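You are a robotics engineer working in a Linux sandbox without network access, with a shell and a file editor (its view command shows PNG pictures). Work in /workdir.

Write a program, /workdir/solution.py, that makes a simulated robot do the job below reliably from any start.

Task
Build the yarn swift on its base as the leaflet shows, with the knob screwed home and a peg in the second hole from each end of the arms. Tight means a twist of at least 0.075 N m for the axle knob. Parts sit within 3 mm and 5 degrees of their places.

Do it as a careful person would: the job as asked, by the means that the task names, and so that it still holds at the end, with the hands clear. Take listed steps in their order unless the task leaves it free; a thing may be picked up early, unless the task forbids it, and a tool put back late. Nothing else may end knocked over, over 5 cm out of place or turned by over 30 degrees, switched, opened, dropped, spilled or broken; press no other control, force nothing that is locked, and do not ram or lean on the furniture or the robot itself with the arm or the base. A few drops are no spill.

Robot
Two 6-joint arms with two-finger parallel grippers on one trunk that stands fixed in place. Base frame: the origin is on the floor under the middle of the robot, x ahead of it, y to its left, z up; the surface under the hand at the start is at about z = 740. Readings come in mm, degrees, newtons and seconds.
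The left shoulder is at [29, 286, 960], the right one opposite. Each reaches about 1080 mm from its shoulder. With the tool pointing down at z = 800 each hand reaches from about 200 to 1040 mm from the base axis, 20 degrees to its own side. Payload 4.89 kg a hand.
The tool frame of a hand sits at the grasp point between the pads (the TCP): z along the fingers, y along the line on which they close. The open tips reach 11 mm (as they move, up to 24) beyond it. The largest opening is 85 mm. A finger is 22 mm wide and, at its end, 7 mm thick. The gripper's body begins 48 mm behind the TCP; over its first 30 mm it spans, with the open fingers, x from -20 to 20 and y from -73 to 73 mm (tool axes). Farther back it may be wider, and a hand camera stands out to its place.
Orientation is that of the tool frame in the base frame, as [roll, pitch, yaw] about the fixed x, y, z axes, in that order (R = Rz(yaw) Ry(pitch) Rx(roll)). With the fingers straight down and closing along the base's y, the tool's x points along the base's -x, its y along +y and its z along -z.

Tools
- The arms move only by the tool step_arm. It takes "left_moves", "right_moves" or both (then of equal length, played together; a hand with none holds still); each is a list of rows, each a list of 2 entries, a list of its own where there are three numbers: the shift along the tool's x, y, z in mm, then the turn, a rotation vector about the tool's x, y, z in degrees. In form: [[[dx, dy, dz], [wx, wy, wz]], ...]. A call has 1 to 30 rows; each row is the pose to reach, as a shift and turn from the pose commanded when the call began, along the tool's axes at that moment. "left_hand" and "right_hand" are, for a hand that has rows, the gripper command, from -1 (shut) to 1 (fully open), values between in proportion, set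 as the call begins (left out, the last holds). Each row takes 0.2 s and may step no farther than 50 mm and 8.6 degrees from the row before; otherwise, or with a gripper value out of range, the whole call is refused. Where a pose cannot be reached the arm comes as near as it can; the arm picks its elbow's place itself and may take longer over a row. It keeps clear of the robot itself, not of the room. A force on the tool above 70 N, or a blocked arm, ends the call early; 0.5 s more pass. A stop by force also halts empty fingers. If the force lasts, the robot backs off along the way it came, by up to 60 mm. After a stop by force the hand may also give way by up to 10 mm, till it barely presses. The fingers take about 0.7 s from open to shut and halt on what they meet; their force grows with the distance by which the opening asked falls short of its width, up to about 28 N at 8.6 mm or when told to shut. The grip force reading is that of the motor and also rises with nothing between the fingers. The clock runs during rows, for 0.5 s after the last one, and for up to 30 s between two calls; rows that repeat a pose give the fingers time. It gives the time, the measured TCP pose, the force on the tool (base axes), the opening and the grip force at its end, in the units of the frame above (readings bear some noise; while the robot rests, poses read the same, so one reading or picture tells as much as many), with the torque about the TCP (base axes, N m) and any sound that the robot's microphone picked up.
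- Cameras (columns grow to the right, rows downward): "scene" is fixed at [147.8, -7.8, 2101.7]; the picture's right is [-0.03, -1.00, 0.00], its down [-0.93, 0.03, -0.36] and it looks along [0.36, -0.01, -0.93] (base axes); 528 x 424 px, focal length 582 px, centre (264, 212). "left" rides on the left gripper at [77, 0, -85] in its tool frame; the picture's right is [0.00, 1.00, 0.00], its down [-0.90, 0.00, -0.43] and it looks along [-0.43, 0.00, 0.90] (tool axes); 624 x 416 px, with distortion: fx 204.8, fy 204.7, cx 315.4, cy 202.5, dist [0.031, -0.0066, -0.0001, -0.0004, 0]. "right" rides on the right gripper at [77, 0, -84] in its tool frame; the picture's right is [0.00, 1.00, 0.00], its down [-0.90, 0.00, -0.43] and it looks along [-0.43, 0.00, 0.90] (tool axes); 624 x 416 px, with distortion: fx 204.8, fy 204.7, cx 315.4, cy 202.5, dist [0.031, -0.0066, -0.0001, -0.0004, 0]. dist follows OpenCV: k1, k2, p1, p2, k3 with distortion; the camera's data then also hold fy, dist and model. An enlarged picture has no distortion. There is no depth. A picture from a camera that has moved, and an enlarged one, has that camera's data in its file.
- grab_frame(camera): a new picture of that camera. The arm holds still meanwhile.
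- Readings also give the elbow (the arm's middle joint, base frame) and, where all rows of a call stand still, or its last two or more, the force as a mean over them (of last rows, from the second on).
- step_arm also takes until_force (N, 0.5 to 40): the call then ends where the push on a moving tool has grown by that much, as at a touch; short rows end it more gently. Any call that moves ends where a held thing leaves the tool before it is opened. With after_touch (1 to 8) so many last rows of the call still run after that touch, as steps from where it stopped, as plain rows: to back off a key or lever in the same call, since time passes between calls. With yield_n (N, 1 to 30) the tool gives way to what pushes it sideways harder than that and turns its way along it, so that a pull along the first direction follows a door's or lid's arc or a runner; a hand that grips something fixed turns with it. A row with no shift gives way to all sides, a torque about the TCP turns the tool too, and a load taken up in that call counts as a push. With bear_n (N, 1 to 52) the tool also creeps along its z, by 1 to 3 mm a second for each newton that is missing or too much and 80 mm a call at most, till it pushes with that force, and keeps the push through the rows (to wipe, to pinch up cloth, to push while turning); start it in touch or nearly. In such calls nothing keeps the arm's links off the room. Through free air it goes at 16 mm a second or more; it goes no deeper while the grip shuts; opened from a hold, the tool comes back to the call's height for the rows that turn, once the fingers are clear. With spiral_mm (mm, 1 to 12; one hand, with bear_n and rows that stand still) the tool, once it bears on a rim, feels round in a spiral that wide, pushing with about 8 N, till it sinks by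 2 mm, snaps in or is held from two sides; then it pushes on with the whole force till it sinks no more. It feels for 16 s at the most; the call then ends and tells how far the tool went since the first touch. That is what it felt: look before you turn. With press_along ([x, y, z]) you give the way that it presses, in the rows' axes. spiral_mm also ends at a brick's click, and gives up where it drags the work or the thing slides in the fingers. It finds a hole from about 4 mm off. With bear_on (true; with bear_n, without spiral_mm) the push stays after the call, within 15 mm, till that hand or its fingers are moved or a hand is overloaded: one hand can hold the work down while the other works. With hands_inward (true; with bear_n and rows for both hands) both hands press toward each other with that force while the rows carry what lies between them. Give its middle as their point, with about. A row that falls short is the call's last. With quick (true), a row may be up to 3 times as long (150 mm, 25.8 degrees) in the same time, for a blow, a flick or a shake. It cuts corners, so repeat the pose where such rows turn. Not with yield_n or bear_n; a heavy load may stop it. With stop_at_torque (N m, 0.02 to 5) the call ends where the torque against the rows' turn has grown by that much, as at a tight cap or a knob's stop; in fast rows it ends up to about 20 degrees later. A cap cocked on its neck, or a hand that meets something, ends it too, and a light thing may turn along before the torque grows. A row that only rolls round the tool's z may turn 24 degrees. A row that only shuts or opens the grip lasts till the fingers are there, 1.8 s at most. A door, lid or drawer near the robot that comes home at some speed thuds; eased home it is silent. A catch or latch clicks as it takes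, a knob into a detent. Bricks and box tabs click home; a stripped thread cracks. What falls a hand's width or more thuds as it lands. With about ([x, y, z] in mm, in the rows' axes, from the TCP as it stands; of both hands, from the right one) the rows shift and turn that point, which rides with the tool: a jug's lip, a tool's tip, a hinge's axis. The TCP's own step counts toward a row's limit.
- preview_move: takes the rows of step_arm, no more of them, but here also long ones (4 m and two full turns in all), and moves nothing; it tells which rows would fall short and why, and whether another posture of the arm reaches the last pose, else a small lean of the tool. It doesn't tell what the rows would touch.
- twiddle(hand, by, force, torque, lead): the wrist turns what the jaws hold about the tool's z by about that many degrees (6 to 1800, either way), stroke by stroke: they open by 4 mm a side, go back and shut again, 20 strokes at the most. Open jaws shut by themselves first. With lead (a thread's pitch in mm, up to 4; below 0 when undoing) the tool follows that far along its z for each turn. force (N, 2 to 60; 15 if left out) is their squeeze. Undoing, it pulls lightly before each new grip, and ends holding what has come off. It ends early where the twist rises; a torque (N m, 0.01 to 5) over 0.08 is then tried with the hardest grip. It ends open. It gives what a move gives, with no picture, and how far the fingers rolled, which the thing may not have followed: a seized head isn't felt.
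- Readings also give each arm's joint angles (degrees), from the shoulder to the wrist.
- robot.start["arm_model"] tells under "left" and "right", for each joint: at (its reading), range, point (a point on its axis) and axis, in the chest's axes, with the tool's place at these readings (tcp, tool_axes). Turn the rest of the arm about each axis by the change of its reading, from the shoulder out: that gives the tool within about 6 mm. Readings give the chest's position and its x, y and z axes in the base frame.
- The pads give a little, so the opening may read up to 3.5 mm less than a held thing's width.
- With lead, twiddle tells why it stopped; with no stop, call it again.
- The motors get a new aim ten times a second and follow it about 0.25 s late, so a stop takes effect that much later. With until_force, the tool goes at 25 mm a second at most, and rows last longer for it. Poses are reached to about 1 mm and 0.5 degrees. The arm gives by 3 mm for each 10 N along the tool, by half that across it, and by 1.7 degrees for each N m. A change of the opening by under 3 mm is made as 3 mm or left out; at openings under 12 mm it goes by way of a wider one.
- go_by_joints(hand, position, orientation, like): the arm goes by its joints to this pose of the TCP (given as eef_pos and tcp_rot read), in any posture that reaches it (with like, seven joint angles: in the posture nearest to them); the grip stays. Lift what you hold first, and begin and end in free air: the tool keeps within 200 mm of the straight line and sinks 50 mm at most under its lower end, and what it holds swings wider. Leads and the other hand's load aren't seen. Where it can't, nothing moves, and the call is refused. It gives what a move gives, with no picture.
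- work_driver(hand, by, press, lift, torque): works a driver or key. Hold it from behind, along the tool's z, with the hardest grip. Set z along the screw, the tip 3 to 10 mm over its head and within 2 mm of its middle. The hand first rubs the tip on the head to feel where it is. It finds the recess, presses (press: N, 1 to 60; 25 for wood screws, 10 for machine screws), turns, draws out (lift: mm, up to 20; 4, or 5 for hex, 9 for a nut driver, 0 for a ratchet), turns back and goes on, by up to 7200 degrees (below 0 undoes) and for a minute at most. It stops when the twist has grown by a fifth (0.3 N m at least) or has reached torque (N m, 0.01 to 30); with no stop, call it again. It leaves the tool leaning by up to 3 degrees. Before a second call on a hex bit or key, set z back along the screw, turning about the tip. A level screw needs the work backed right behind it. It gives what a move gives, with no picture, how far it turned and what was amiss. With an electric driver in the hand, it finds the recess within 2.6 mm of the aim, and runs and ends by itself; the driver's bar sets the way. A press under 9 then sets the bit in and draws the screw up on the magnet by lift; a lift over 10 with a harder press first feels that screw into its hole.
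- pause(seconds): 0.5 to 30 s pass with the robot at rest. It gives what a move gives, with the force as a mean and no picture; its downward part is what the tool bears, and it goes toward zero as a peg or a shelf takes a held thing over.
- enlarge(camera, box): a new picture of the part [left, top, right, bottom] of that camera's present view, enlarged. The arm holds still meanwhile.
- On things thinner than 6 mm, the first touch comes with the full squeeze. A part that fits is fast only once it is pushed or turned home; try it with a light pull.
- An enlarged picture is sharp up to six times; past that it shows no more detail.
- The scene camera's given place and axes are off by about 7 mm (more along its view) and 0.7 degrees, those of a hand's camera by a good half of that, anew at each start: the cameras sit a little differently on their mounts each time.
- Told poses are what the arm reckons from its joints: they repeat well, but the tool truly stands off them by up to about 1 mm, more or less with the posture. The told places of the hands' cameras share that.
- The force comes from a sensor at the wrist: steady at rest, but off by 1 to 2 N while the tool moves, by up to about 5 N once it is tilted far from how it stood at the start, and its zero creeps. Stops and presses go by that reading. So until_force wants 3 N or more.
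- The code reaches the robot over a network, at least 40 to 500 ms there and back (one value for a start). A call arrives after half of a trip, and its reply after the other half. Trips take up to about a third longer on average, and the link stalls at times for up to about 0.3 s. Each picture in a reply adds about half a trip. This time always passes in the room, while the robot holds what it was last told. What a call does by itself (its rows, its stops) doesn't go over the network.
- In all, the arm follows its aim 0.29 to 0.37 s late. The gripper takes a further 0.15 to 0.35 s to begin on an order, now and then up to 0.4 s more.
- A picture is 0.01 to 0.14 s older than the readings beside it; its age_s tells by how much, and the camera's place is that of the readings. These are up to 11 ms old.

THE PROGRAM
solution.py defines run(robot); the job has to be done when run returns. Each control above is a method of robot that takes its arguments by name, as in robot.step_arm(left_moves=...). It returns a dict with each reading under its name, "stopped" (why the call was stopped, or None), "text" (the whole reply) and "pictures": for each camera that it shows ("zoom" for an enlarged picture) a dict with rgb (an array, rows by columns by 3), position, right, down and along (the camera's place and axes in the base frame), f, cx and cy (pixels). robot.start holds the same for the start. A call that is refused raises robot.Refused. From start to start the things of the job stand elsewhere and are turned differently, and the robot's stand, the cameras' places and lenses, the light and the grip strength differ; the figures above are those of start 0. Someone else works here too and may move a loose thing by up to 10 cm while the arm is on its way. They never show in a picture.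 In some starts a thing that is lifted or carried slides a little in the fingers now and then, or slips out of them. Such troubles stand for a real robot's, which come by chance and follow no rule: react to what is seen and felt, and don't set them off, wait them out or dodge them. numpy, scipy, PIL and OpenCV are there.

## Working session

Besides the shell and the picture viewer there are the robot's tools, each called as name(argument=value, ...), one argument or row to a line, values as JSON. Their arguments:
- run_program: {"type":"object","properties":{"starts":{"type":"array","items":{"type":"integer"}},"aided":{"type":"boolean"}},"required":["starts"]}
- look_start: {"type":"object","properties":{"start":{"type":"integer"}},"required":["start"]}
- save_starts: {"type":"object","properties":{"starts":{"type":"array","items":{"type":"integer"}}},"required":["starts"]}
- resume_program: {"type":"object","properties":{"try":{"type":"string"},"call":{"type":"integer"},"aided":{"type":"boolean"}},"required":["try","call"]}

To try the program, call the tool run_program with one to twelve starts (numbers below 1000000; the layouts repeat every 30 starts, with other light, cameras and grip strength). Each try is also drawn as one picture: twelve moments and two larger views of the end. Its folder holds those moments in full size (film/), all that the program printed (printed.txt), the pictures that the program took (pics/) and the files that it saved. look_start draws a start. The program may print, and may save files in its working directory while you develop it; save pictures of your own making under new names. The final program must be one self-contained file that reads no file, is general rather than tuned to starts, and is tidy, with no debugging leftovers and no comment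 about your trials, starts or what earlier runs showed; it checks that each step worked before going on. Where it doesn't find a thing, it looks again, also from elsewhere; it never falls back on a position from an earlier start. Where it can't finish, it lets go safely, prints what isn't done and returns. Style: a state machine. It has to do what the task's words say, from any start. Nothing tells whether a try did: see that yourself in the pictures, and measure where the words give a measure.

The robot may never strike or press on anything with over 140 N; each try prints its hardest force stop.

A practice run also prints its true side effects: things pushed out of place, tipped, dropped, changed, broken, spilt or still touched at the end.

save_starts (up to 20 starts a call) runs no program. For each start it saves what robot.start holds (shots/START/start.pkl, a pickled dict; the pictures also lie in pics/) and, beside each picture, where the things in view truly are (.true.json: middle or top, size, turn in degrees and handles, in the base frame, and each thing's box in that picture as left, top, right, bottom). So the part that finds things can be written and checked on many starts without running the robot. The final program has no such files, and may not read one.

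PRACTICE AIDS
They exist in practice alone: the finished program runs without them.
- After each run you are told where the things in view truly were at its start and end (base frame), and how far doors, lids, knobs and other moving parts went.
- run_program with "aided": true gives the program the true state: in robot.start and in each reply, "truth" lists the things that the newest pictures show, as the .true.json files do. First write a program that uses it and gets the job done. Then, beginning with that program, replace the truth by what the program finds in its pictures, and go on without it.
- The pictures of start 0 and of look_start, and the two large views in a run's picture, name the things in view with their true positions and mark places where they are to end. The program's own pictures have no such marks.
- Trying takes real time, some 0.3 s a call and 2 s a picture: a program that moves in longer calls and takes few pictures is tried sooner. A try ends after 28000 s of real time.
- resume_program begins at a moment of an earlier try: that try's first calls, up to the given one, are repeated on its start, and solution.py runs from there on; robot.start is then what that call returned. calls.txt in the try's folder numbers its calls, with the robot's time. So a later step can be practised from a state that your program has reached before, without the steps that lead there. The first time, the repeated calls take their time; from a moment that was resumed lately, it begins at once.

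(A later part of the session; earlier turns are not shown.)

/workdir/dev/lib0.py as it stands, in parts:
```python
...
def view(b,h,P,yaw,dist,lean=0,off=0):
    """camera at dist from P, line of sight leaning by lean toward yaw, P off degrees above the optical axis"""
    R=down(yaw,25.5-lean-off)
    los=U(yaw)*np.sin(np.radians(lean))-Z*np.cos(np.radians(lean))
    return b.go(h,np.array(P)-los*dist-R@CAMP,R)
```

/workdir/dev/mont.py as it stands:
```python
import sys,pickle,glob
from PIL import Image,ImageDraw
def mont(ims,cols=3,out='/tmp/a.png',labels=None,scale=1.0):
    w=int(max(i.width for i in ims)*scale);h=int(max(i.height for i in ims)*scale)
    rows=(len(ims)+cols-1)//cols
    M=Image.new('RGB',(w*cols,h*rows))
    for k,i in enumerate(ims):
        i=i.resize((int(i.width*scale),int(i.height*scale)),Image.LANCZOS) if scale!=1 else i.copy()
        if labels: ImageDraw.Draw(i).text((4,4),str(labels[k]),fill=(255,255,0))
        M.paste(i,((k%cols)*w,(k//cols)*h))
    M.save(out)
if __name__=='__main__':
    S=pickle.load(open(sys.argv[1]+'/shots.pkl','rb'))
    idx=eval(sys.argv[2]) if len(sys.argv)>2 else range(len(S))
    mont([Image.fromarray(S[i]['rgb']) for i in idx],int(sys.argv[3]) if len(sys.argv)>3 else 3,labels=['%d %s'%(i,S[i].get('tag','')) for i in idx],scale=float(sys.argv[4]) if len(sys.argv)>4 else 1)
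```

View /tmp/a.png

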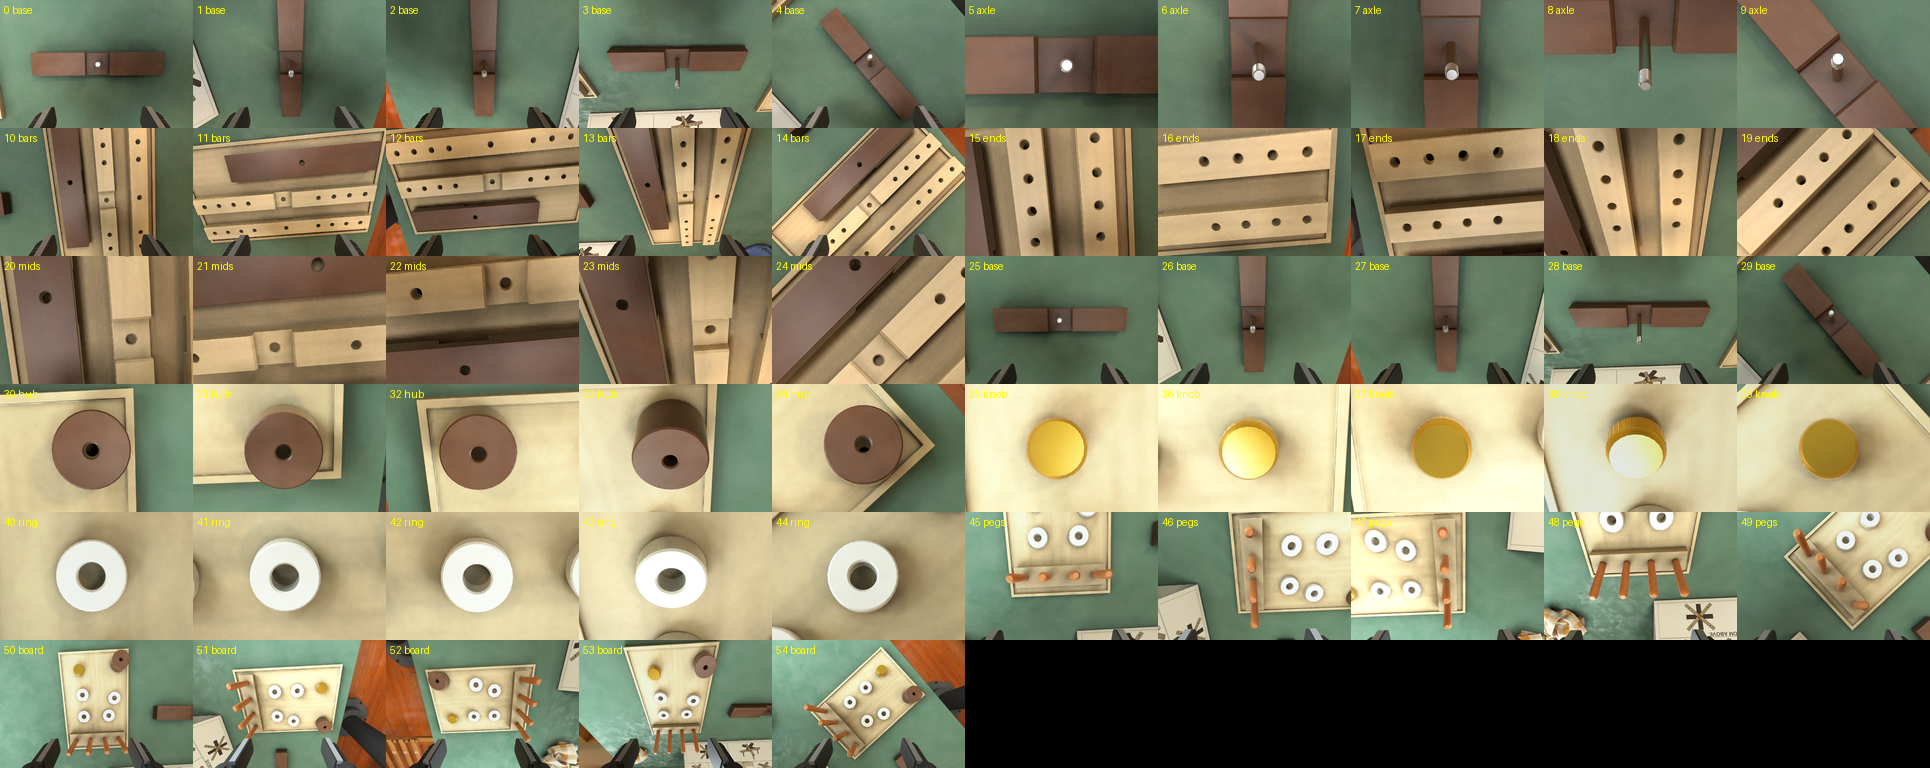

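```bash
mkdir -p /workdir/src; cd /workdir; cat > src/a_geo.py <<'E'
"""Builds the yarn swift: cross foot, hub, two arms, knob, four pegs, four yarn rests.

The hand cameras find each part by its colour and outline and measure it by fitting its edges.
A state machine then fetches the part, measures it in the fingers, sets it in place by touch
and looks whether it sits right. Lengths are in mm and angles in degrees.
"""
import itertools

import cv2
import numpy as np
from scipy.spatial.transform import Rotation

X, Y, Z = np.eye(3)
FLAT = np.array([1.0, 1.0, 0.0])


# ---------------------------------------------------------------- geometry

def norm(v):
    return float(np.linalg.norm(v))


def unit(v):
    return v / max(norm(v), 1e-9)


def turn(axis, angle):
    return cv2.Rodrigues(np.radians(angle) * np.asarray(axis, float))[0]


def turn_of(R):
    """The rotation vector of R."""
    return Rotation.from_matrix(R).as_rotvec(degrees=True)


def heading(angle):
    return np.array([np.cos(np.radians(angle)), np.sin(np.radians(angle)), 0.0])


def bearing(v):
    return float(np.degrees(np.arctan2(v[1], v[0])))


def wrap(angle, period=360.0):
    return (angle + period / 2) % period - period / 2


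def angle_between(a, b):
    return float(np.degrees(np.arccos(np.clip(unit(a) @ unit(b), -1, 1))))


def swing(a, b):
    """The least rotation that takes direction a to direction b."""
    axis = np.cross(a, b)
    if norm(axis) < 1e-6:
        axis = np.cross(a, X if abs(unit(a)[0]) < 0.9 else Y)
    return turn(unit(axis), angle_between(a, b))


def tool_down(yaw, tilt=0.0):
    """Fingers down with the camera behind them as seen along yaw; tilt lifts the camera over them."""
    return turn(Z, yaw) @ np.diag([-1.0, 1.0, -1.0]) @ turn(Y, tilt)


class Pose:
    def __init__(self, p=(0, 0, 0), R=None):
        self.p = np.array(p, float)
        self.R = np.eye(3) if R is None else np.array(R, float)

    def __matmul__(self, other):
        return Pose(self.p + self.R @ other.p, self.R @ other.R)

    def __call__(self, points):
        return np.asarray(points, float) @ self.R.T + self.p

    def local(self, points):
        return (np.asarray(points, float) - self.p) @ self.R

    def inv(self):
        return Pose(-self.R.T @ self.p, self.R.T)

    def moved(self, shift):
        return Pose(self.p + shift, self.R)

    @property
    def axis(self):
        return self.R[:, 2]

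    @property
    def yaw(self):
        return bearing(self.R[:, 0])


class Shape:
    """A rigid thing as boxes and cylinders about its z axis, with sample points on its edges."""

    def __init__(self):
        self.boxes, self.cylinders, self.limbs = [], [], []
        self.edges = np.zeros((0, 4, 3))
        self.skin = np.zeros((0, 3))

    def add_edges(self, points, tangents, face_a, face_b):
        block = np.stack(np.broadcast_arrays(points, tangents, face_a, face_b), axis=1)
        self.edges = np.concatenate([self.edges, block])

    def line(self, a, b, face_a, face_b, pitch=5.0):
        a, b = np.array(a, float), np.array(b, float)
        n = max(2, int(round(norm(b - a) / pitch)))
        along = (np.arange(n)[:, None] + 0.5) / n
        self.add_edges(a + along * (b - a), unit(b - a), unit(np.array(face_a, float)), unit(np.array(face_b, float)))

    def circle(self, radius, z, face_a, face_b, x=0.0, pitch=2.2):
        """Faces are given as (outward, upward) parts of their normals."""
        n = max(12, int(2 * np.pi * radius / pitch))
        a = np.arange(n) * 2 * np.pi / n
        out = np.stack([np.cos(a), np.sin(a), 0 * a], axis=1)
        faces = [(r * out + up * Z) / np.hypot(r, up) for r, up in (face_a, face_b)]
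        self.add_edges(radius * out + [x, 0, z], np.cross(Z, out), *faces)

    def hole(self, radius, chamfer, z, up, x=0.0):
        self.circle(radius + chamfer, z, (0, up), (0, up), x, pitch=1.8)
        self.circle(radius, z - up * chamfer, (-1, up), (-1, up), x, pitch=1.8)

    def box(self, low, high):
        low, high = np.array(low, float), np.array(high, float)
        self.boxes.append((low, high))
        counts = np.ceil((high - low) / 5).astype(int) + 1
        grid = np.stack(np.meshgrid(*map(np.linspace, low, high, counts)), axis=-1).reshape(-1, 3)
        outer = (np.isclose(grid, low) | np.isclose(grid, high)).any(axis=1)
        self.skin = np.concatenate([self.skin, grid[outer]])
        return self

    def cylinder(self, radius, z0, z1):
        self.cylinders.append((radius, z0, z1))
        self.limbs.append((radius, z0, z1))
        a = np.linspace(0, 2 * np.pi, max(8, int(radius * 1.5)), endpoint=False)
        for z in np.linspace(z0, z1, int(np.ceil((z1 - z0) / 5)) + 1):
            ring = np.stack([radius * np.cos(a), radius * np.sin(a), z + 0 * a], axis=1)
            self.skin = np.concatenate([self.skin, ring])
        return self

    def outline(self, eye):
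        """Points and tangents of the edges that face the eye, all in the shape's own frame."""
        points, tangents, face_a, face_b = self.edges.transpose(1, 0, 2)
        sight = eye - points
        sight /= np.linalg.norm(sight, axis=1, keepdims=True)
        facing = np.maximum((sight * face_a).sum(axis=1), (sight * face_b).sum(axis=1)) > 0.08
        points, tangents = [points[facing]], [tangents[facing]]
        away = np.hypot(eye[0], eye[1])
        for radius, z0, z1 in self.limbs:
            if away > 1.5 * radius:
                z = np.arange(z0 + 1.2, z1 - 1, 2.4)
                for side in (-1, 1):
                    out = heading(bearing(eye) + side * np.degrees(np.arccos(radius / away)))
                    points.append(radius * out + z[:, None] * Z)
                    tangents.append(np.tile(Z, (len(z), 1)))
        return np.concatenate(points), np.concatenate(tangents)

    def hides(self, eye, points, margin):
        """Which points lie behind the shape, grown by margin, as seen from the eye."""
        ray = points - eye
        ray[np.abs(ray) < 1e-9] = 1e-9
        hidden = np.zeros(len(points), bool)
        for low, high in self.boxes:
            a, b = (low - margin - eye) / ray, (high + margin - eye) / ray
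            enter, leave = np.minimum(a, b).max(axis=1), np.maximum(a, b).min(axis=1)
            hidden |= (enter < leave) & (enter < 1) & (leave > 0)
        for radius, z0, z1 in self.cylinders:
            a, b = (z0 - margin - eye[2]) / ray[:, 2], (z1 + margin - eye[2]) / ray[:, 2]
            square = (ray[:, :2] ** 2).sum(axis=1)
            middle = -(ray[:, :2] @ eye[:2]) / square
            half = middle ** 2 - (eye[:2] @ eye[:2] - (radius + margin) ** 2) / square
            root = np.sqrt(np.maximum(half, 0))
            enter, leave = np.maximum(np.minimum(a, b), middle - root), np.minimum(np.maximum(a, b), middle + root)
            hidden |= (half > 0) & (enter < leave) & (enter < 1) & (leave > 0)
        return hidden

    def distance(self, points):
        """Signed distance of points from the shape's surface."""
        best = np.full(len(points), np.inf)
        offsets = [np.maximum(low - points, points - high) for low, high in self.boxes]
        for radius, z0, z1 in self.cylinders:
            offsets.append(np.stack([np.hypot(points[:, 0], points[:, 1]) - radius,
                                     np.maximum(z0 - points[:, 2], points[:, 2] - z1)], axis=1))
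        for d in offsets:
            best = np.minimum(best, np.linalg.norm(np.maximum(d, 0), axis=1) + np.minimum(d.max(axis=1), 0))
        return best


def lap_bar(length, width, height, notch, bevel, up, holes=(), bore=0.0, chamfer=0.8):
    """A bar along x with a half-lap notch that opens to the side `up`."""
    shape = Shape()
    l, w, h, n = length / 2, width / 2, height / 2 * up, notch / 2
    shape.box([-n, -w, min(0, -h)], [n, w, max(0, -h)])
    for s in (-1, 1):
        shape.box([min(s * n, s * l), -w, -abs(h)], [max(s * n, s * l), w, abs(h)])
        shape.line([-l, s * w, -h], [l, s * w, -h], s * Y, -up * Z)
        shape.line([-n, s * w, 0], [n, s * w, 0], s * Y, up * Z, pitch=3)
        shape.line([s * (n + bevel), -w, h], [s * (n + bevel), w, h], up * Z, up * Z, pitch=3)
        shape.line([s * n, -w, h - up * bevel], [s * n, w, h - up * bevel], up * Z - s * X, -s * X, pitch=3)
        for t in (-1, 1):
            shape.line([t * (n + bevel), s * w, h], [t * l, s * w, h], s * Y, up * Z)
            shape.line([s * l, -w, t * h], [s * l, w, t * h], s * X, t * up * Z, pitch=3)
            shape.line([s * l, t * w, -h], [s * l, t * w, h], s * X, t * Y, pitch=4)
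            shape.line([s * n, t * w, 0], [s * n, t * w, h - up * bevel], t * Y, t * Y, pitch=3)
    for x in holes:
        shape.hole(bore, chamfer, h if x else 0, up, x)
        shape.hole(bore, chamfer, -h, -up, x)
    return shape


def bored_disc(radius, height, bore, chamfer, bore_chamfer):
    shape = Shape().cylinder(radius, -height / 2, height / 2)
    for up in (-1, 1):
        shape.circle(radius - chamfer, up * height / 2, (0, up), (0, up))
        shape.circle(radius, up * (height / 2 - chamfer), (1, up), (1, 0))
        shape.hole(bore, bore_chamfer, up * height / 2, up)
    return shape


def base_shape():
    shape = lap_bar(260, 45, 24, 46, 2, 1).cylinder(4, 0, 77)
    shape.circle(3, 80, (0, 1), (0, 1), pitch=0.8)
    return shape


def knob_shape():
    shape = Shape().cylinder(16, -4, 7).cylinder(9, -10, -4)
    shape.cylinders.append((14.5, 7, 10))
    shape.circle(13.5, 10, (0, 1), (1, 1))
    shape.circle(16, 7, (1, 1), (1, 0))
    shape.circle(16, -3.5, (1, 0), (0, -1))
    shape.circle(8.5, -10, (1, -1), (0, -1))
    shape.hole(3.4, 0.8, -10, -1)
    return shape


def peg_shape():
    shape = Shape().cylinder(7, -39, 52).cylinder(4, -55, -39)
    shape.cylinders.append((5.5, 52, 56))
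    shape.circle(4.3, 56, (0, 1), (1, 1), pitch=1.2)
    shape.circle(7, -39, (1, 0), (0, -1), pitch=1.2)
    shape.circle(3, -56, (1, -1), (0, -1), pitch=1.2)
    return shape


ARM_HOLES = (72, 102, 132, 162)
SHAPES = {
    "base": base_shape(),
    "foot": lap_bar(260, 45, 24, 46, 2, -1, [0], 4.5),
    "hub": bored_disc(24, 35, 4.5, 1, 0.8),
    "arm": lap_bar(360, 32, 20, 33, 1.5, 1, [0] + [s * x for x in ARM_HOLES for s in (-1, 1)], 4.5),
    "knob": knob_shape(),
    "peg": peg_shape(),
    "rest": bored_disc(19, 14, 7.6, 1, 0.8),
}
E
cat > src/b_fit.py <<'E'


# ---------------------------------------------------------------- pictures and edge fitting

class View:
    """A picture of a hand camera. The mount is that camera's true pose in its told frame."""

    def __init__(self, picture, tool, opening, mount):
        rgb = picture["rgb"]
        self.f, self.centre = float(picture["f"]), np.array([picture["cx"], picture["cy"]]) - 0.5
        if picture.get("dist") is not None:
            lens = np.array([[self.f, 0, self.centre[0]], [0, picture.get("fy", self.f), self.centre[1]], [0, 0, 1]])
            ideal = lens.copy()
            ideal[1, 1] = self.f
            rgb = cv2.undistort(rgb, lens, np.array(picture["dist"], float), None, ideal)
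        self.rgb = rgb.astype(np.float32)
        self.tone = cv2.GaussianBlur(np.log(self.rgb + 40), (0, 0), 0.7)
        self.size = np.array(rgb.shape[1::-1])
        axes = np.column_stack([picture["right"], picture["down"], picture["along"]])
        self.told = Pose(picture["position"], Rotation.from_matrix(axes).as_matrix())
        self.tool, self.opening, self.mount = tool, opening, mount
        self.blockers = []

    @property
    def camera(self):
        return self.told @ self.mount

    def project(self, points):
        q = self.camera.local(points)
        return self.f * q[..., :2] / np.maximum(q[..., 2:], 1e-3) + self.centre

    def ray(self, pixel):
        return self.camera.R @ unit(np.append((np.asarray(pixel) - self.centre) / self.f, 1))

    def shows(self, points, others=(), border=3):
        """Which points lie in the picture, hidden neither by the hand nor by the other things."""
        pixels = self.project(points)
        seen = ((pixels > border) & (pixels < self.size - 1 - border)).all(axis=1)
        eye = self.camera.p
        for shape, pose, margin in itertools.chain(self.blockers, ((s, p, -0.3) for s, p in others)):
            seen[seen] = ~shape.hides(pose.local(eye), pose.local(points[seen]), margin)
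        return seen

    def sample(self, image, pixels):
        pixels = pixels.astype(np.float32)
        return cv2.remap(image, pixels[..., 0], pixels[..., 1], cv2.INTER_LINEAR, borderMode=cv2.BORDER_REPLICATE)


class EdgeSearch:
    """The edges that a picture shows near the outline of a shape in a supposed pose."""

    KEPT = 5

    def __init__(self, view, shape, pose, reach, others):
        self.view = view
        points, tangents = shape.outline(pose.local(view.camera.p))
        seen = view.shows(pose(points), [(shape, pose), *others])
        points, tangents = points[seen], tangents[seen]
        self.scale = view.f / np.maximum(view.camera.local(pose(points))[:, 2], 20)
        pixels = view.project(pose(points))
        along = view.project(pose(points + 0.1 * tangents)) - pixels
        length = np.linalg.norm(along, axis=1)
        plain = length > 0.025 * self.scale
        self.points, self.pixels, self.scale = points[plain], pixels[plain], self.scale[plain]
        along = along[plain] / length[plain, None]
        self.normals = along[:, ::-1] * [1, -1]
        self.offsets = self.weights = np.zeros((0, self.KEPT))
        if len(self.points):
            self.find_edges(along, reach)

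    def find_edges(self, along, reach):
        span = int(np.clip(reach * np.median(self.scale), 4, 70)) + 2
        steps = np.arange(-span, span + 1)
        sideways = np.linspace(-1, 1, 5)[:, None] * np.clip(0.9 * self.scale, 1, 4)
        grid = self.pixels[:, None] + steps[:, None] * self.normals[:, None]
        profile = np.mean([self.view.sample(self.view.tone, grid + (s[:, None] * along)[:, None]) for s in sideways], axis=0)
        slope = np.linalg.norm(profile[:, 2:] - profile[:, :-2], axis=2) / 2
        floor = 2.2 * np.percentile(slope, 30) + 0.003
        left, middle, right = slope[:, :-2], slope[:, 1:-1], slope[:, 2:]
        peaks = np.where((middle > left) & (middle >= right) & (middle > floor), middle, 0)
        best = np.argsort(-peaks, axis=1)[:, :self.KEPT]
        left, middle, right, peaks = (np.take_along_axis(a, best, axis=1) for a in (left, middle, right, peaks))
        self.offsets = steps[2:-2][best] + np.clip(0.5 * (right - left) / np.maximum(2 * middle - left - right, 1e-9), -1, 1)
        self.weights = np.maximum(peaks - 0.7 * floor, 0) / (peaks + 0.035)

    def misfit(self, pose, width):
        """For each point: how far it is off the edges within width of it (pixels), and their weight."""
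        shift = ((self.view.project(pose(self.points)) - self.pixels) * self.normals).sum(axis=1)
        gaps = shift[:, None] - self.offsets
        weights = self.weights * np.exp(-0.5 * (gaps / np.maximum(width * self.scale, 0.6)[:, None]) ** 2)
        total = weights.sum(axis=1)
        return (weights * gaps).sum(axis=1) / (total + 1e-9), total / (total + 0.15)

    def slopes(self, pose):
        """How the misfit changes with the shape's pose (base frame) and with the camera's mount."""
        camera, world = self.view.camera, pose(self.points)
        q = camera.local(world)
        g = np.column_stack([self.normals, -(self.normals * q[:, :2]).sum(axis=1) / q[:, 2]]) * self.view.f / q[:, 2:]
        w = g @ camera.R.T
        return np.hstack([w, np.radians(np.cross(world - pose.p, w)), -g, np.radians(np.cross(g, q))])


class Fit:
    """A pose, the share of its outline that lies on edges, and how many outline points were in view."""

    def __init__(self, pose, score, points):
        self.pose, self.score, self.points = pose, score, points


def fit_pose(views, shape, guess, spread, reach=4.0, others=(), frame=None, calibrate=False):
    """Fits a shape to the edges in the views. spread: how far it may be off the guess, in shift
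    and turn along the axes of frame. With calibrate, the views' camera mount is fitted as well."""
    frame = np.eye(3) if frame is None else frame
    prior = np.zeros((12, 12))
    prior[:6, :6] = np.kron(np.eye(2), frame.T) / np.array(spread, float)[:, None]
    prior[6:, 6:] = np.diag(1 / np.array([4, 4, 4, 0.5, 0.5, 0.5]))
    pose, mount, free = guess, views[0].mount, 12 if calibrate else 6
    while True:
        searches = [EdgeSearch(view, shape, pose, max(1.6 * reach, 1.5), others) for view in views]
        searches = [search for search in searches if len(search.points)]
        if not searches:
            return Fit(guess, 0.0, 0)
        for width in np.repeat(np.maximum(reach * np.array([0.6, 0.4, 0.25]), 0.2), 3):
            off = np.concatenate([pose.p - guess.p, turn_of(pose.R @ guess.R.T), mount.p, turn_of(mount.R)])
            normal, pull = prior.T @ prior, prior.T @ prior @ off
            for search in searches:
                gaps, weights = search.misfit(pose, width)
                weights = weights / (np.maximum(width * search.scale, 0.6) * 2.5) ** 2
                slopes = search.slopes(pose)
                normal, pull = normal + slopes.T @ (slopes * weights[:, None]), pull + slopes.T @ (weights * gaps)
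            step = -np.linalg.solve(normal[:free, :free], pull[:free])
            pose = Pose(pose.p + step[:3], turn(step[3:6], 1) @ pose.R)
            if calibrate:
                moved = mount @ Pose(step[6:9], turn(step[9:], 1))
                mount.p, mount.R = moved.p, moved.R
        if reach <= 1.0:
            support = np.concatenate([search.misfit(pose, 0.3)[1] for search in searches])
            return Fit(pose, float(support.mean()), len(support))
        reach = max(reach * 0.4, 0.8)
E
cat > dev/vis.py <<'E'
import sys,pickle,glob,time
sys.path.insert(0,'/workdir/dev')
from mont import mont
from PIL import Image
for f in sorted(glob.glob('/workdir/src/*.py')): exec(compile(open(f).read(),f,'exec'))
np.set_printoptions(precision=2,suppress=True,linewidth=200)
def load(run,mounts=None):
    S=pickle.load(open(glob.glob('/workdir/runs/%s*/shots.pkl'%run)[0],'rb'))
    mounts=mounts or {'left':Pose(),'right':Pose()}
    V=[]
    for s in S:
        if s['hand']=='scene': V.append(None);continue
        v=View(s,Pose(*s['pose']),s.get('opening',85),mounts[s['hand']]);v.tag=s['tag'];v.truth=s.get('truth');v.hand=s['hand']
        if 'gripper_shape' in globals(): v.blockers=[(gripper_shape(v.opening),v.tool,1.5)]
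        V.append(v)
    return V,mounts
def overlay(v,items,k=2,crop=None,others=()):
    im=cv2.resize(np.clip(v.rgb,0,255).astype(np.uint8),None,fx=k,fy=k,interpolation=cv2.INTER_CUBIC)
    allp=[]
    for shape,pose in items:
        s=EdgeSearch(v,shape,pose,1.5,others)
        if not len(s.points): continue
        g,w=s.misfit(pose,0.3)
        for p,ww in zip((s.pixels+0.5)*k-0.5,w):
            cv2.circle(im,(int(round(p[0]*16)),int(round(p[1]*16))),20,(0,255,0) if ww>0.4 else (255,0,0),-1,cv2.LINE_AA,4);allp.append(p)
    im=Image.fromarray(im)
    if crop is not None:
        P,w,h=crop;c=(v.project(np.array(P,float))+0.5)*k
        im=im.crop((int(c[0]-w/2),int(c[1]-h/2),int(c[0]+w/2),int(c[1]+h/2)))
    return im
def ps(p): return '%s yaw %.2f ax %s'%(p.p,p.yaw,np.degrees(p.axis[:2]))
E
cat > dev/t1.py <<'E'
exec(open('/workdir/dev/vis.py').read())
V,M=load('009')
for h,vs in (('left',V[:5]),('right',V[25:30])):
    t=time.time()
    f=fit_pose(vs,SHAPES['base'],Pose([652,-50,752],turn(Z,-90)),[10,10,3,0.2,0.2,3],reach=8,calibrate=True)
    print(h,ps(f.pose),f.score,f.points,M[h].p,turn_of(M[h].R),time.time()-t)
    for v in vs:
        g=fit_pose([v],SHAPES['base'],f.pose,[10,10,0.01,0.01,0.01,3],reach=2);print('   ',g.pose.p-f.pose.p,g.pose.yaw-f.pose.yaw,g.score)
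    if h=='left':base=f.pose
free=[5,5,5,3,3,3]
R={}
R['foot']=fit_pose(V[10:15]+V[20:25],SHAPES['foot'],Pose([612,218,760],turn(Z,5)),free)
R['arm']=fit_pose(V[10:25],SHAPES['arm'],Pose([647,288,758],turn(Z,5)),free)
R['hub']=fit_pose(V[30:35],SHAPES['hub'],Pose([502,-303,765.5]),free)
R['knob']=fit_pose(V[35:40],SHAPES['knob'],Pose([522,-423,758]),free)
R['rest']=fit_pose(V[40:45],SHAPES['rest'],Pose([594,-415,755]),free)
R['peg']=fit_pose(V[45:50],SHAPES['peg'],Pose([734,-346,807]),free)
R['base']=fit_pose(V[5:10],SHAPES['base'],base,free)
for k,f in R.items():print(k,ps(f.pose),f.score,f.points)
def ov(i,k,P=None,z=2):
    return overlay(V[i],[(SHAPES[k],R[k].pose)],z,(R[k].pose.p if P is None else P,620,620))
mont([ov(8,'base',[652,-50,795]),ov(20,'foot'),ov(23,'arm',z=3),ov(15,'arm',[520,277,768],1.5),ov(33,'hub',z=1.6),ov(38,'knob'),ov(43,'rest'),ov(48,'peg',z=4),ov(36,'knob')],3)
E
python3 dev/t1.py
```

```text
left [652.89 -49.26 751.47] yaw -90.00 ax [-0.  -0.1] 0.6834601015250692 1327 [-1.27  0.14 -8.23] [-0.11 -0.33  0.34] 0.07739949226379395
    [0.02 0.2  0.  ] 0.013050454203096251 0.7118223726371928
    [ 0.02  0.09 -0.  ] 0.0019764740808625447 0.658798908766921
    [-0.02 -0.09 -0.  ] 0.023037330932780264 0.676325526619257
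    [-0.1  0.  -0. ] -0.0015903451161989324 0.665297545449147
    [ 0.04 -0.13 -0.  ] -0.03433599648900554 0.7332793368009553
right [651.62 -49.21 751.78] yaw -90.02 ax [-0.09 -0.07] 0.6759286393275179 1321 [ 3.58  0.12 -7.67] [-0.22 -0.09  0.32] 0.0751945972442627
    [ 0.02 -0.01  0.  ] -0.004102034974380331 0.7339276860955485
    [-0.08 -0.05 -0.  ] 0.012914426134429391 0.641066705774485
    [ 0.01  0.16 -0.  ] -0.0384605920697112 0.6595070021155107
    [ 0.09 -0.09  0.  ] 0.07212431080178305 0.6548568846183126
    [0.   0.06 0.  ] -0.0297862917138616 0.7251159272947777
foot [613.24 217.86 759.48] yaw 4.55 ax [0.24 0.36] 0.6888968549331411 1333
arm [647.41 288.28 757.53] yaw 4.65 ax [-0.07 -0.05] 0.5974037442789843 3205
hub [ 501.89 -302.79  765.28] yaw -2.11 ax [ 0.01 -0.12] 0.7890879836313912 821
knob [ 521.75 -422.14  757.48] yaw -0.19 ax [-2.48  1.08] 0.6481814500647739 478
rest [ 593.41 -414.4   754.76] yaw -3.64 ax [-0.36  0.02] 0.7183388012722937 721
peg [ 733.77 -345.89  807.46] yaw -0.04 ax [ 0.02 -0.17] 0.6493705266758151 305
base [652.74 -49.28 751.15] yaw -89.95 ax [ 0.08 -0.13] 0.7888238908858708 792
```

View /tmp/a.png

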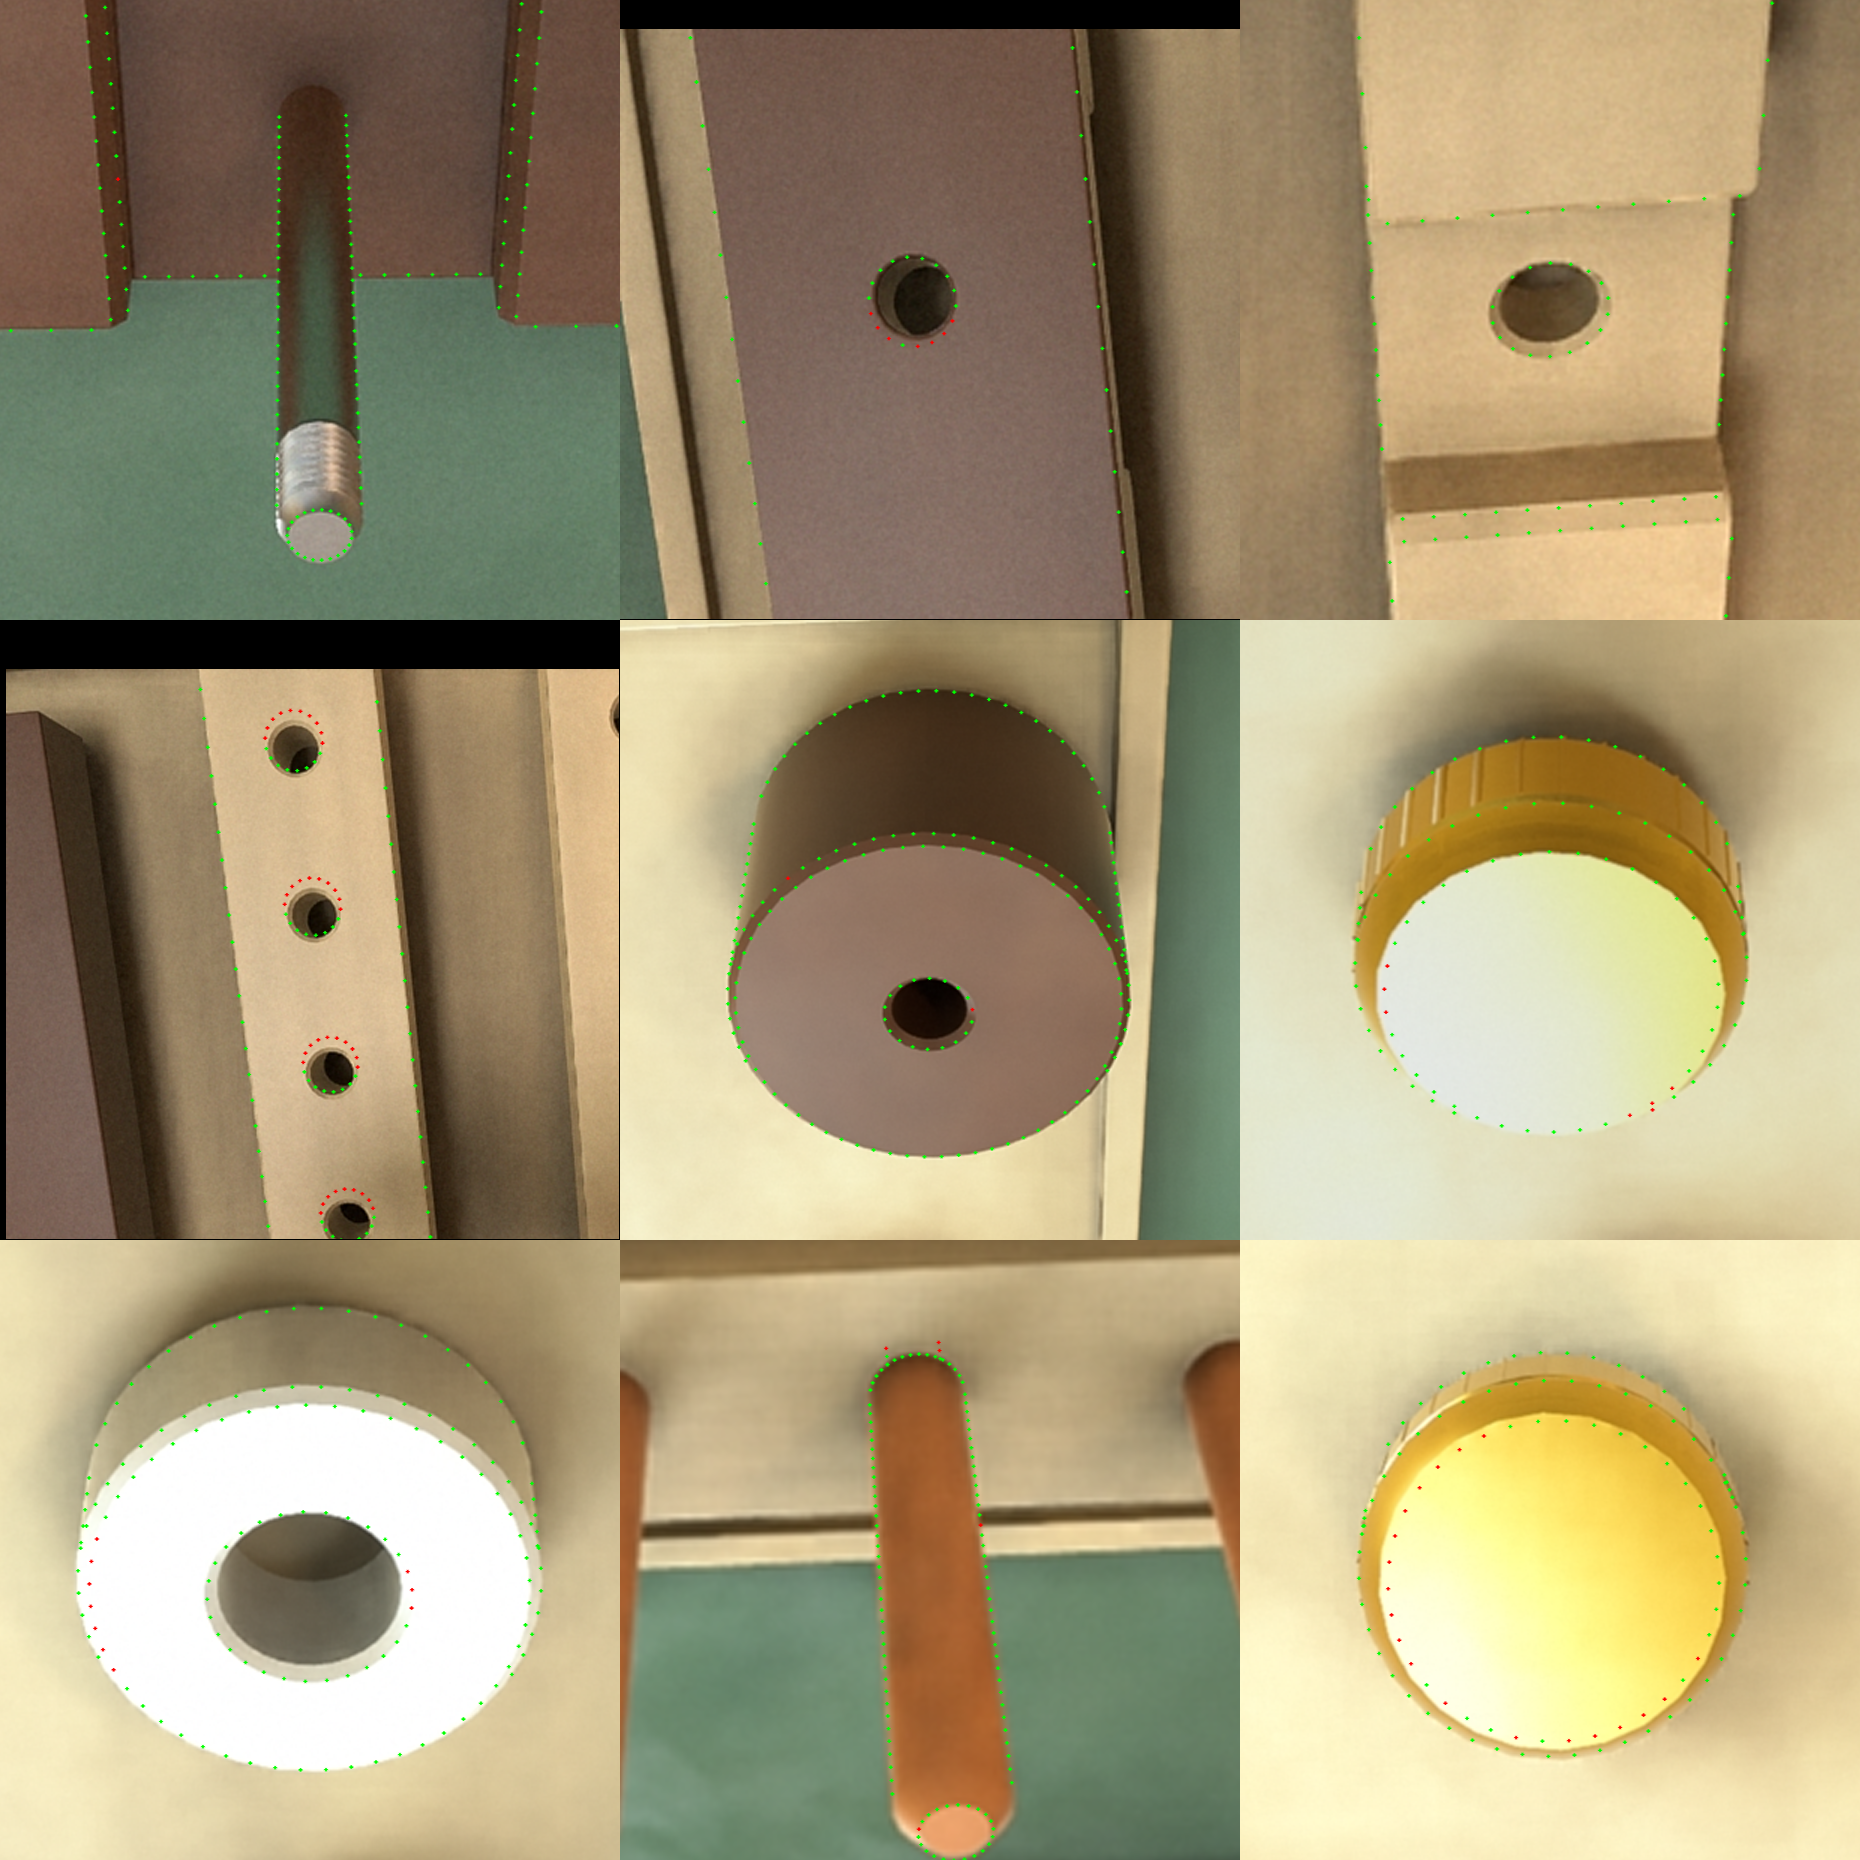

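```bash
cd /workdir; python3 - <<'E'
s=open('src/b_fit.py').read()
s=s.replace("""        eye = self.camera.p
        for shape""","""        eye = self.camera.p
        points = points + 2.5 * (eye - points) / np.linalg.norm(eye - points, axis=1, keepdims=True)
        for shape""")
open('src/b_fit.py','w').write(s)
s=open('src/a_geo.py').read()
s=s.replace("(72, 102, 132, 162)","(70, 100, 130, 160)")
open('src/a_geo.py','w').write(s)
E
cat > dev/t2.py <<'E'
exec(open('/workdir/dev/vis.py').read())
V,M=load('009')
for h,vs in (('left',V[:10]),('right',V[25:30])):
    f=fit_pose(vs,SHAPES['base'],Pose([652,-50,752],turn(Z,-90)),[10,10,3,0.2,0.2,3],reach=8,calibrate=True)
    if h=='left':base=f.pose
free=[5,5,5,3,3,3]
def tune(name,vs,pose,make,par):
    par=dict(par)
    pose=fit_pose(vs,make(**par),pose,free).pose
    def sc(par,pose):
        sh=make(**par);pose=fit_pose(vs,sh,pose,free,reach=0.8).pose
        t=[]
        for v in vs:
            s=EdgeSearch(v,sh,pose,1.5,())
            if len(s.points):
                g=(s.offsets/s.scale[:,None]);t.append((s.weights*np.exp(-0.5*(g/0.15)**2)).max(axis=1))
        return np.concatenate(t).mean(),pose
    best,pose=sc(par,pose)
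    for it in range(2):
        for k in par:
            v0=par[k]
            for d in ((-1,-.7,-.4,-.2,.2,.4,.7,1) if it==0 else (-.3,-.15,-.07,.07,.15,.3)):
                q=dict(par);q[k]=v0+d;s,p=sc(q,pose)
                if s>best:best,par,pose=s,q,p
    print(name,{k:round(v,2) for k,v in par.items()},round(best,3),ps(pose))
def disc(r,h,c,b,bc): return bored_disc(r,h,b,c,bc)
tune('hub',V[30:35],Pose([502,-303,765.5]),disc,dict(r=24,h=35,c=1,b=4.4,bc=.8))
tune('rest',V[40:45],Pose([594,-415,755]),disc,dict(r=19,h=14,c=1,b=7.6,bc=.8))
def mk(L,W,n,bv,b,c): return lap_bar(L,W,24,n,bv,-1,[0],b,c)
tune('foot',V[10:15]+V[20:25],Pose([612.5,218,760],turn(Z,5)),mk,dict(L=260,W=45,n=46,bv=2,b=4.4,c=.8))
def mk(L,W,n,bv,b,c,h0,dh): return lap_bar(L,W,20,n,bv,1,[0]+[s*(h0+i*dh) for i in range(4) for s in(-1,1)],b,c)
tune('arm',V[10:25:2],Pose([647,288,758],turn(Z,5)),mk,dict(L=360,W=32,n=33,bv=2,b=4.4,c=.8,h0=70,dh=30))
def mk(n,bv,r,top,rt):
    s=lap_bar(260,45,24,n,bv,1).cylinder(r,0,77);s.circle(rt,top,(0,1),(0,1),pitch=.8);return s
tune('base',V[5:10],base,mk,dict(n=46,bv=2,r=4,top=80,rt=3))
def mk(rt,z1,z0,r):
    shape = Shape().cylinder(r, z0, z1);shape.circle(rt, 10, (0, 1), (1, 1));shape.circle(r, z1, (1, 1), (1, 0));shape.circle(r, z0, (1, 0), (0, -1));return shape
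tune('knob',V[35:40],Pose([522,-423,758]),mk,dict(rt=14,z1=7,z0=-3.5,r=16))
def mk(r,z1,rt,top):
    shape = Shape().cylinder(r, -39, z1);shape.circle(rt, top, (0, 1), (1, 1), pitch=1.2);shape.circle(r, -39, (1, 0), (0, -1), pitch=1.2);return shape
tune('peg',V[45:50],Pose([734,-346,807]),mk,dict(r=7,z1=52,rt=4.3,top=56))
E
time python3 dev/t2.py
```

```text
hub {'r': 24.07, 'h': 35.4, 'c': 0, 'b': 3.7, 'bc': 0.8} 0.614 [ 501.91 -302.73  764.  ] yaw 6.31 ax [-0.04 -0.34]
rest {'r': 19.07, 'h': 14.1, 'c': 0, 'b': 6.67, 'bc': 0.8} 0.578 [ 593.41 -414.38  753.63] yaw 6.82 ax [-0.33 -0.14]
foot {'L': 259.3, 'W': 44.6, 'n': 46.85, 'bv': 2.13, 'b': 4.4, 'c': 0.25} 0.365 [612.91 217.97 759.9 ] yaw 4.58 ax [-0.06  0.07]
arm {'L': 360.35, 'W': 31.65, 'n': 32.87, 'bv': 2, 'b': 4.13, 'c': 0.03, 'h0': 70.27, 'dh': 30.07} 0.425 [647.53 288.24 757.14] yaw 4.63 ax [ 0.04 -0.29]
base {'n': 46, 'bv': 2, 'r': 4, 'top': 80.55, 'rt': 3} 0.539 [652.79 -49.29 751.13] yaw -90.00 ax [ 0.05 -0.13]
knob {'rt': 14, 'z1': 6.6, 'z0': -3.63, 'r': 16} 0.447 [ 521.62 -422.09  757.76] yaw 0.03 ax [-0.82 -0.23]
peg {'r': 6.73, 'z1': 50.7, 'rt': 4.03, 'top': 56.85} 0.445 [ 733.81 -345.82  806.57] yaw -0.04 ax [-0.09 -0.06]
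real	0m14.726s
user	0m14.457s
sys	0m0.456s
```

```bash
cd /workdir; cat > dev/t3.py <<'E'
exec(open('/workdir/dev/vis.py').read())
V,M=load('009')
for h,vs in (('left',V[:10]),('right',V[25:30])):
    f=fit_pose(vs,SHAPES['base'],Pose([652,-50,752],turn(Z,-90)),[10,10,3,0.2,0.2,3],reach=8,calibrate=True)
free=[5,5,5,3,3,3]
def rz(name,vs,pose,x,r0,r1,z0,z1):
    rs=np.arange(r0,r1,0.05);zs=np.arange(z0,z1,0.1);a=np.linspace(0,2*np.pi,60,endpoint=False)
    A=np.zeros((len(zs),len(rs)-2))
    for v in vs:
        for i,z in enumerate(zs):
            P=np.stack([x+rs[None]*np.cos(a)[:,None],rs[None]*np.sin(a)[:,None],z+0*rs[None]*a[:,None]],-1)
            px=v.project(pose(P))
            if (px<0).any() or (px>v.size).any():continue
            t=v.sample(v.tone,px);g=np.linalg.norm(t[:,2:]-t[:,:-2],axis=2)
            A[i]+=np.sqrt(g).mean(0)
    from scipy.ndimage import maximum_filter
    pk=np.argwhere((A==maximum_filter(A,(11,7)))&(A>A.max()*0.6))
    print(name,[(round(float(rs[j+1]),2),round(float(zs[i]),1),round(float(A[i,j]),2)) for i,j in sorted(pk,key=lambda q:-A[q[0],q[1]])[:5]])
p=fit_pose(V[30:35],SHAPES['hub'],Pose([502,-303,765.5]),free).pose;print(ps(p))
rz('hub out',V[30:35],p,0,21,26,14,20);rz('hub in',V[30:35],p,0,3,7,14,20)
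p=fit_pose(V[40:45],SHAPES['rest'],Pose([594,-415,755]),free).pose;print(ps(p))
rz('rest out',V[40:45],p,0,16,21,4,9);rz('rest in',V[40:45],p,0,6,10,4,9)
p=fit_pose(V[35:40],SHAPES['knob'],Pose([522,-423,758]),[5,5,5,.1,.1,1]).pose;print(ps(p))
rz('knob',V[35:40],p,0,12,17,-6,12)
p=fit_pose(V[10:25],SHAPES['arm'],Pose([647,288,758],turn(Z,5)),free).pose;print(ps(p))
rz('arm mid',V[20:25],p,0,3,7,-3,2)
for x in(-130,-100):rz('arm',V[15:20],p,x,3,7,7,12)
p=fit_pose(V[10:15]+V[20:25],SHAPES['foot'],Pose([612,218,760],turn(Z,5)),free).pose;print(ps(p))
rz('foot',V[20:25],p,0,3,7,9,14)
p=fit_pose(V[45:50],SHAPES['peg'],Pose([734,-346,807]),free).pose;print(ps(p))
rz('peg',V[45:50],p,0,3,8,48,59)
p=fit_pose(V[5:10],SHAPES['base'],Pose([652,-50,752],turn(Z,-90)),free).pose;print(ps(p))
rz('axle',V[5:10],p,0,2,5,76,83)
def rect(v,pose,x0,x1,y0,y1,z,k):
    xs=np.arange(x0,x1,1/k);ys=np.arange(y1,y0,-1/k)
    P=np.stack([*np.meshgrid(xs,ys),z+np.zeros((len(ys),len(xs)))],-1)
    return Image.fromarray(np.clip(v.sample(v.rgb,v.project(pose(P))),0,255).astype(np.uint8))
B=Pose([620,-374,0],turn(Z,2))
mont([rect(V[50],B,-170,170,-120,120,752,2.5),rect(V[50],B,-170,170,-120,120,768,2.5)],2)
E
time python3 dev/t3.py
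```

```text
[ 501.88 -302.78  765.24] yaw -2.37 ax [ 0.05 -0.15]
hub out [(24.05, 16.5, 1.94), (23.1, 17.5, 1.37), (23.1, 18.9, 1.19)]
hub in [(4.5, 16.6, 1.96), (5.55, 17.7, 1.54)]
[ 593.39 -414.4   754.68] yaw -3.65 ax [-0.24  0.  ]
rest out [(19.1, 6.0, 1.65), (18.1, 7.1, 1.01)]
rest in [(7.5, 5.9, 2.34)]
[ 521.55 -422.04  757.07] yaw 0.00 ax [-0.02  0.01]
knob [(14.05, 10.6, 1.4), (16.05, 6.7, 1.29), (16.05, 5.5, 1.24)]
[647.34 288.22 757.94] yaw 4.60 ax [-0.22  0.07]
arm mid [(4.5, -1.2, 1.63), (5.45, 0.2, 1.16)]
arm [(4.15, 9.5, 2.1)]
arm [(4.2, 9.4, 2.1)]
[612.71 218.06 760.58] yaw 4.52 ax [0.32 0.72]
foot [(4.9, 10.9, 1.32), (4.2, 9.7, 0.98)]
[ 733.77 -345.89  807.46] yaw -0.04 ax [ 0.02 -0.17]
peg [(4.1, 56.0, 0.87), (7.0, 52.0, 0.69), (7.3, 48.6, 0.66), (6.45, 58.7, 0.53), (6.1, 58.0, 0.52)]
[652.77 -49.28 751.32] yaw -90.00 ax [ 0.08 -0.15]
axle [(3.05, 80.3, 2.2), (4.05, 77.7, 1.5), (4.15, 76.9, 1.5)]
real	0m3.505s
user	0m3.147s
sys	0m0.507s
```

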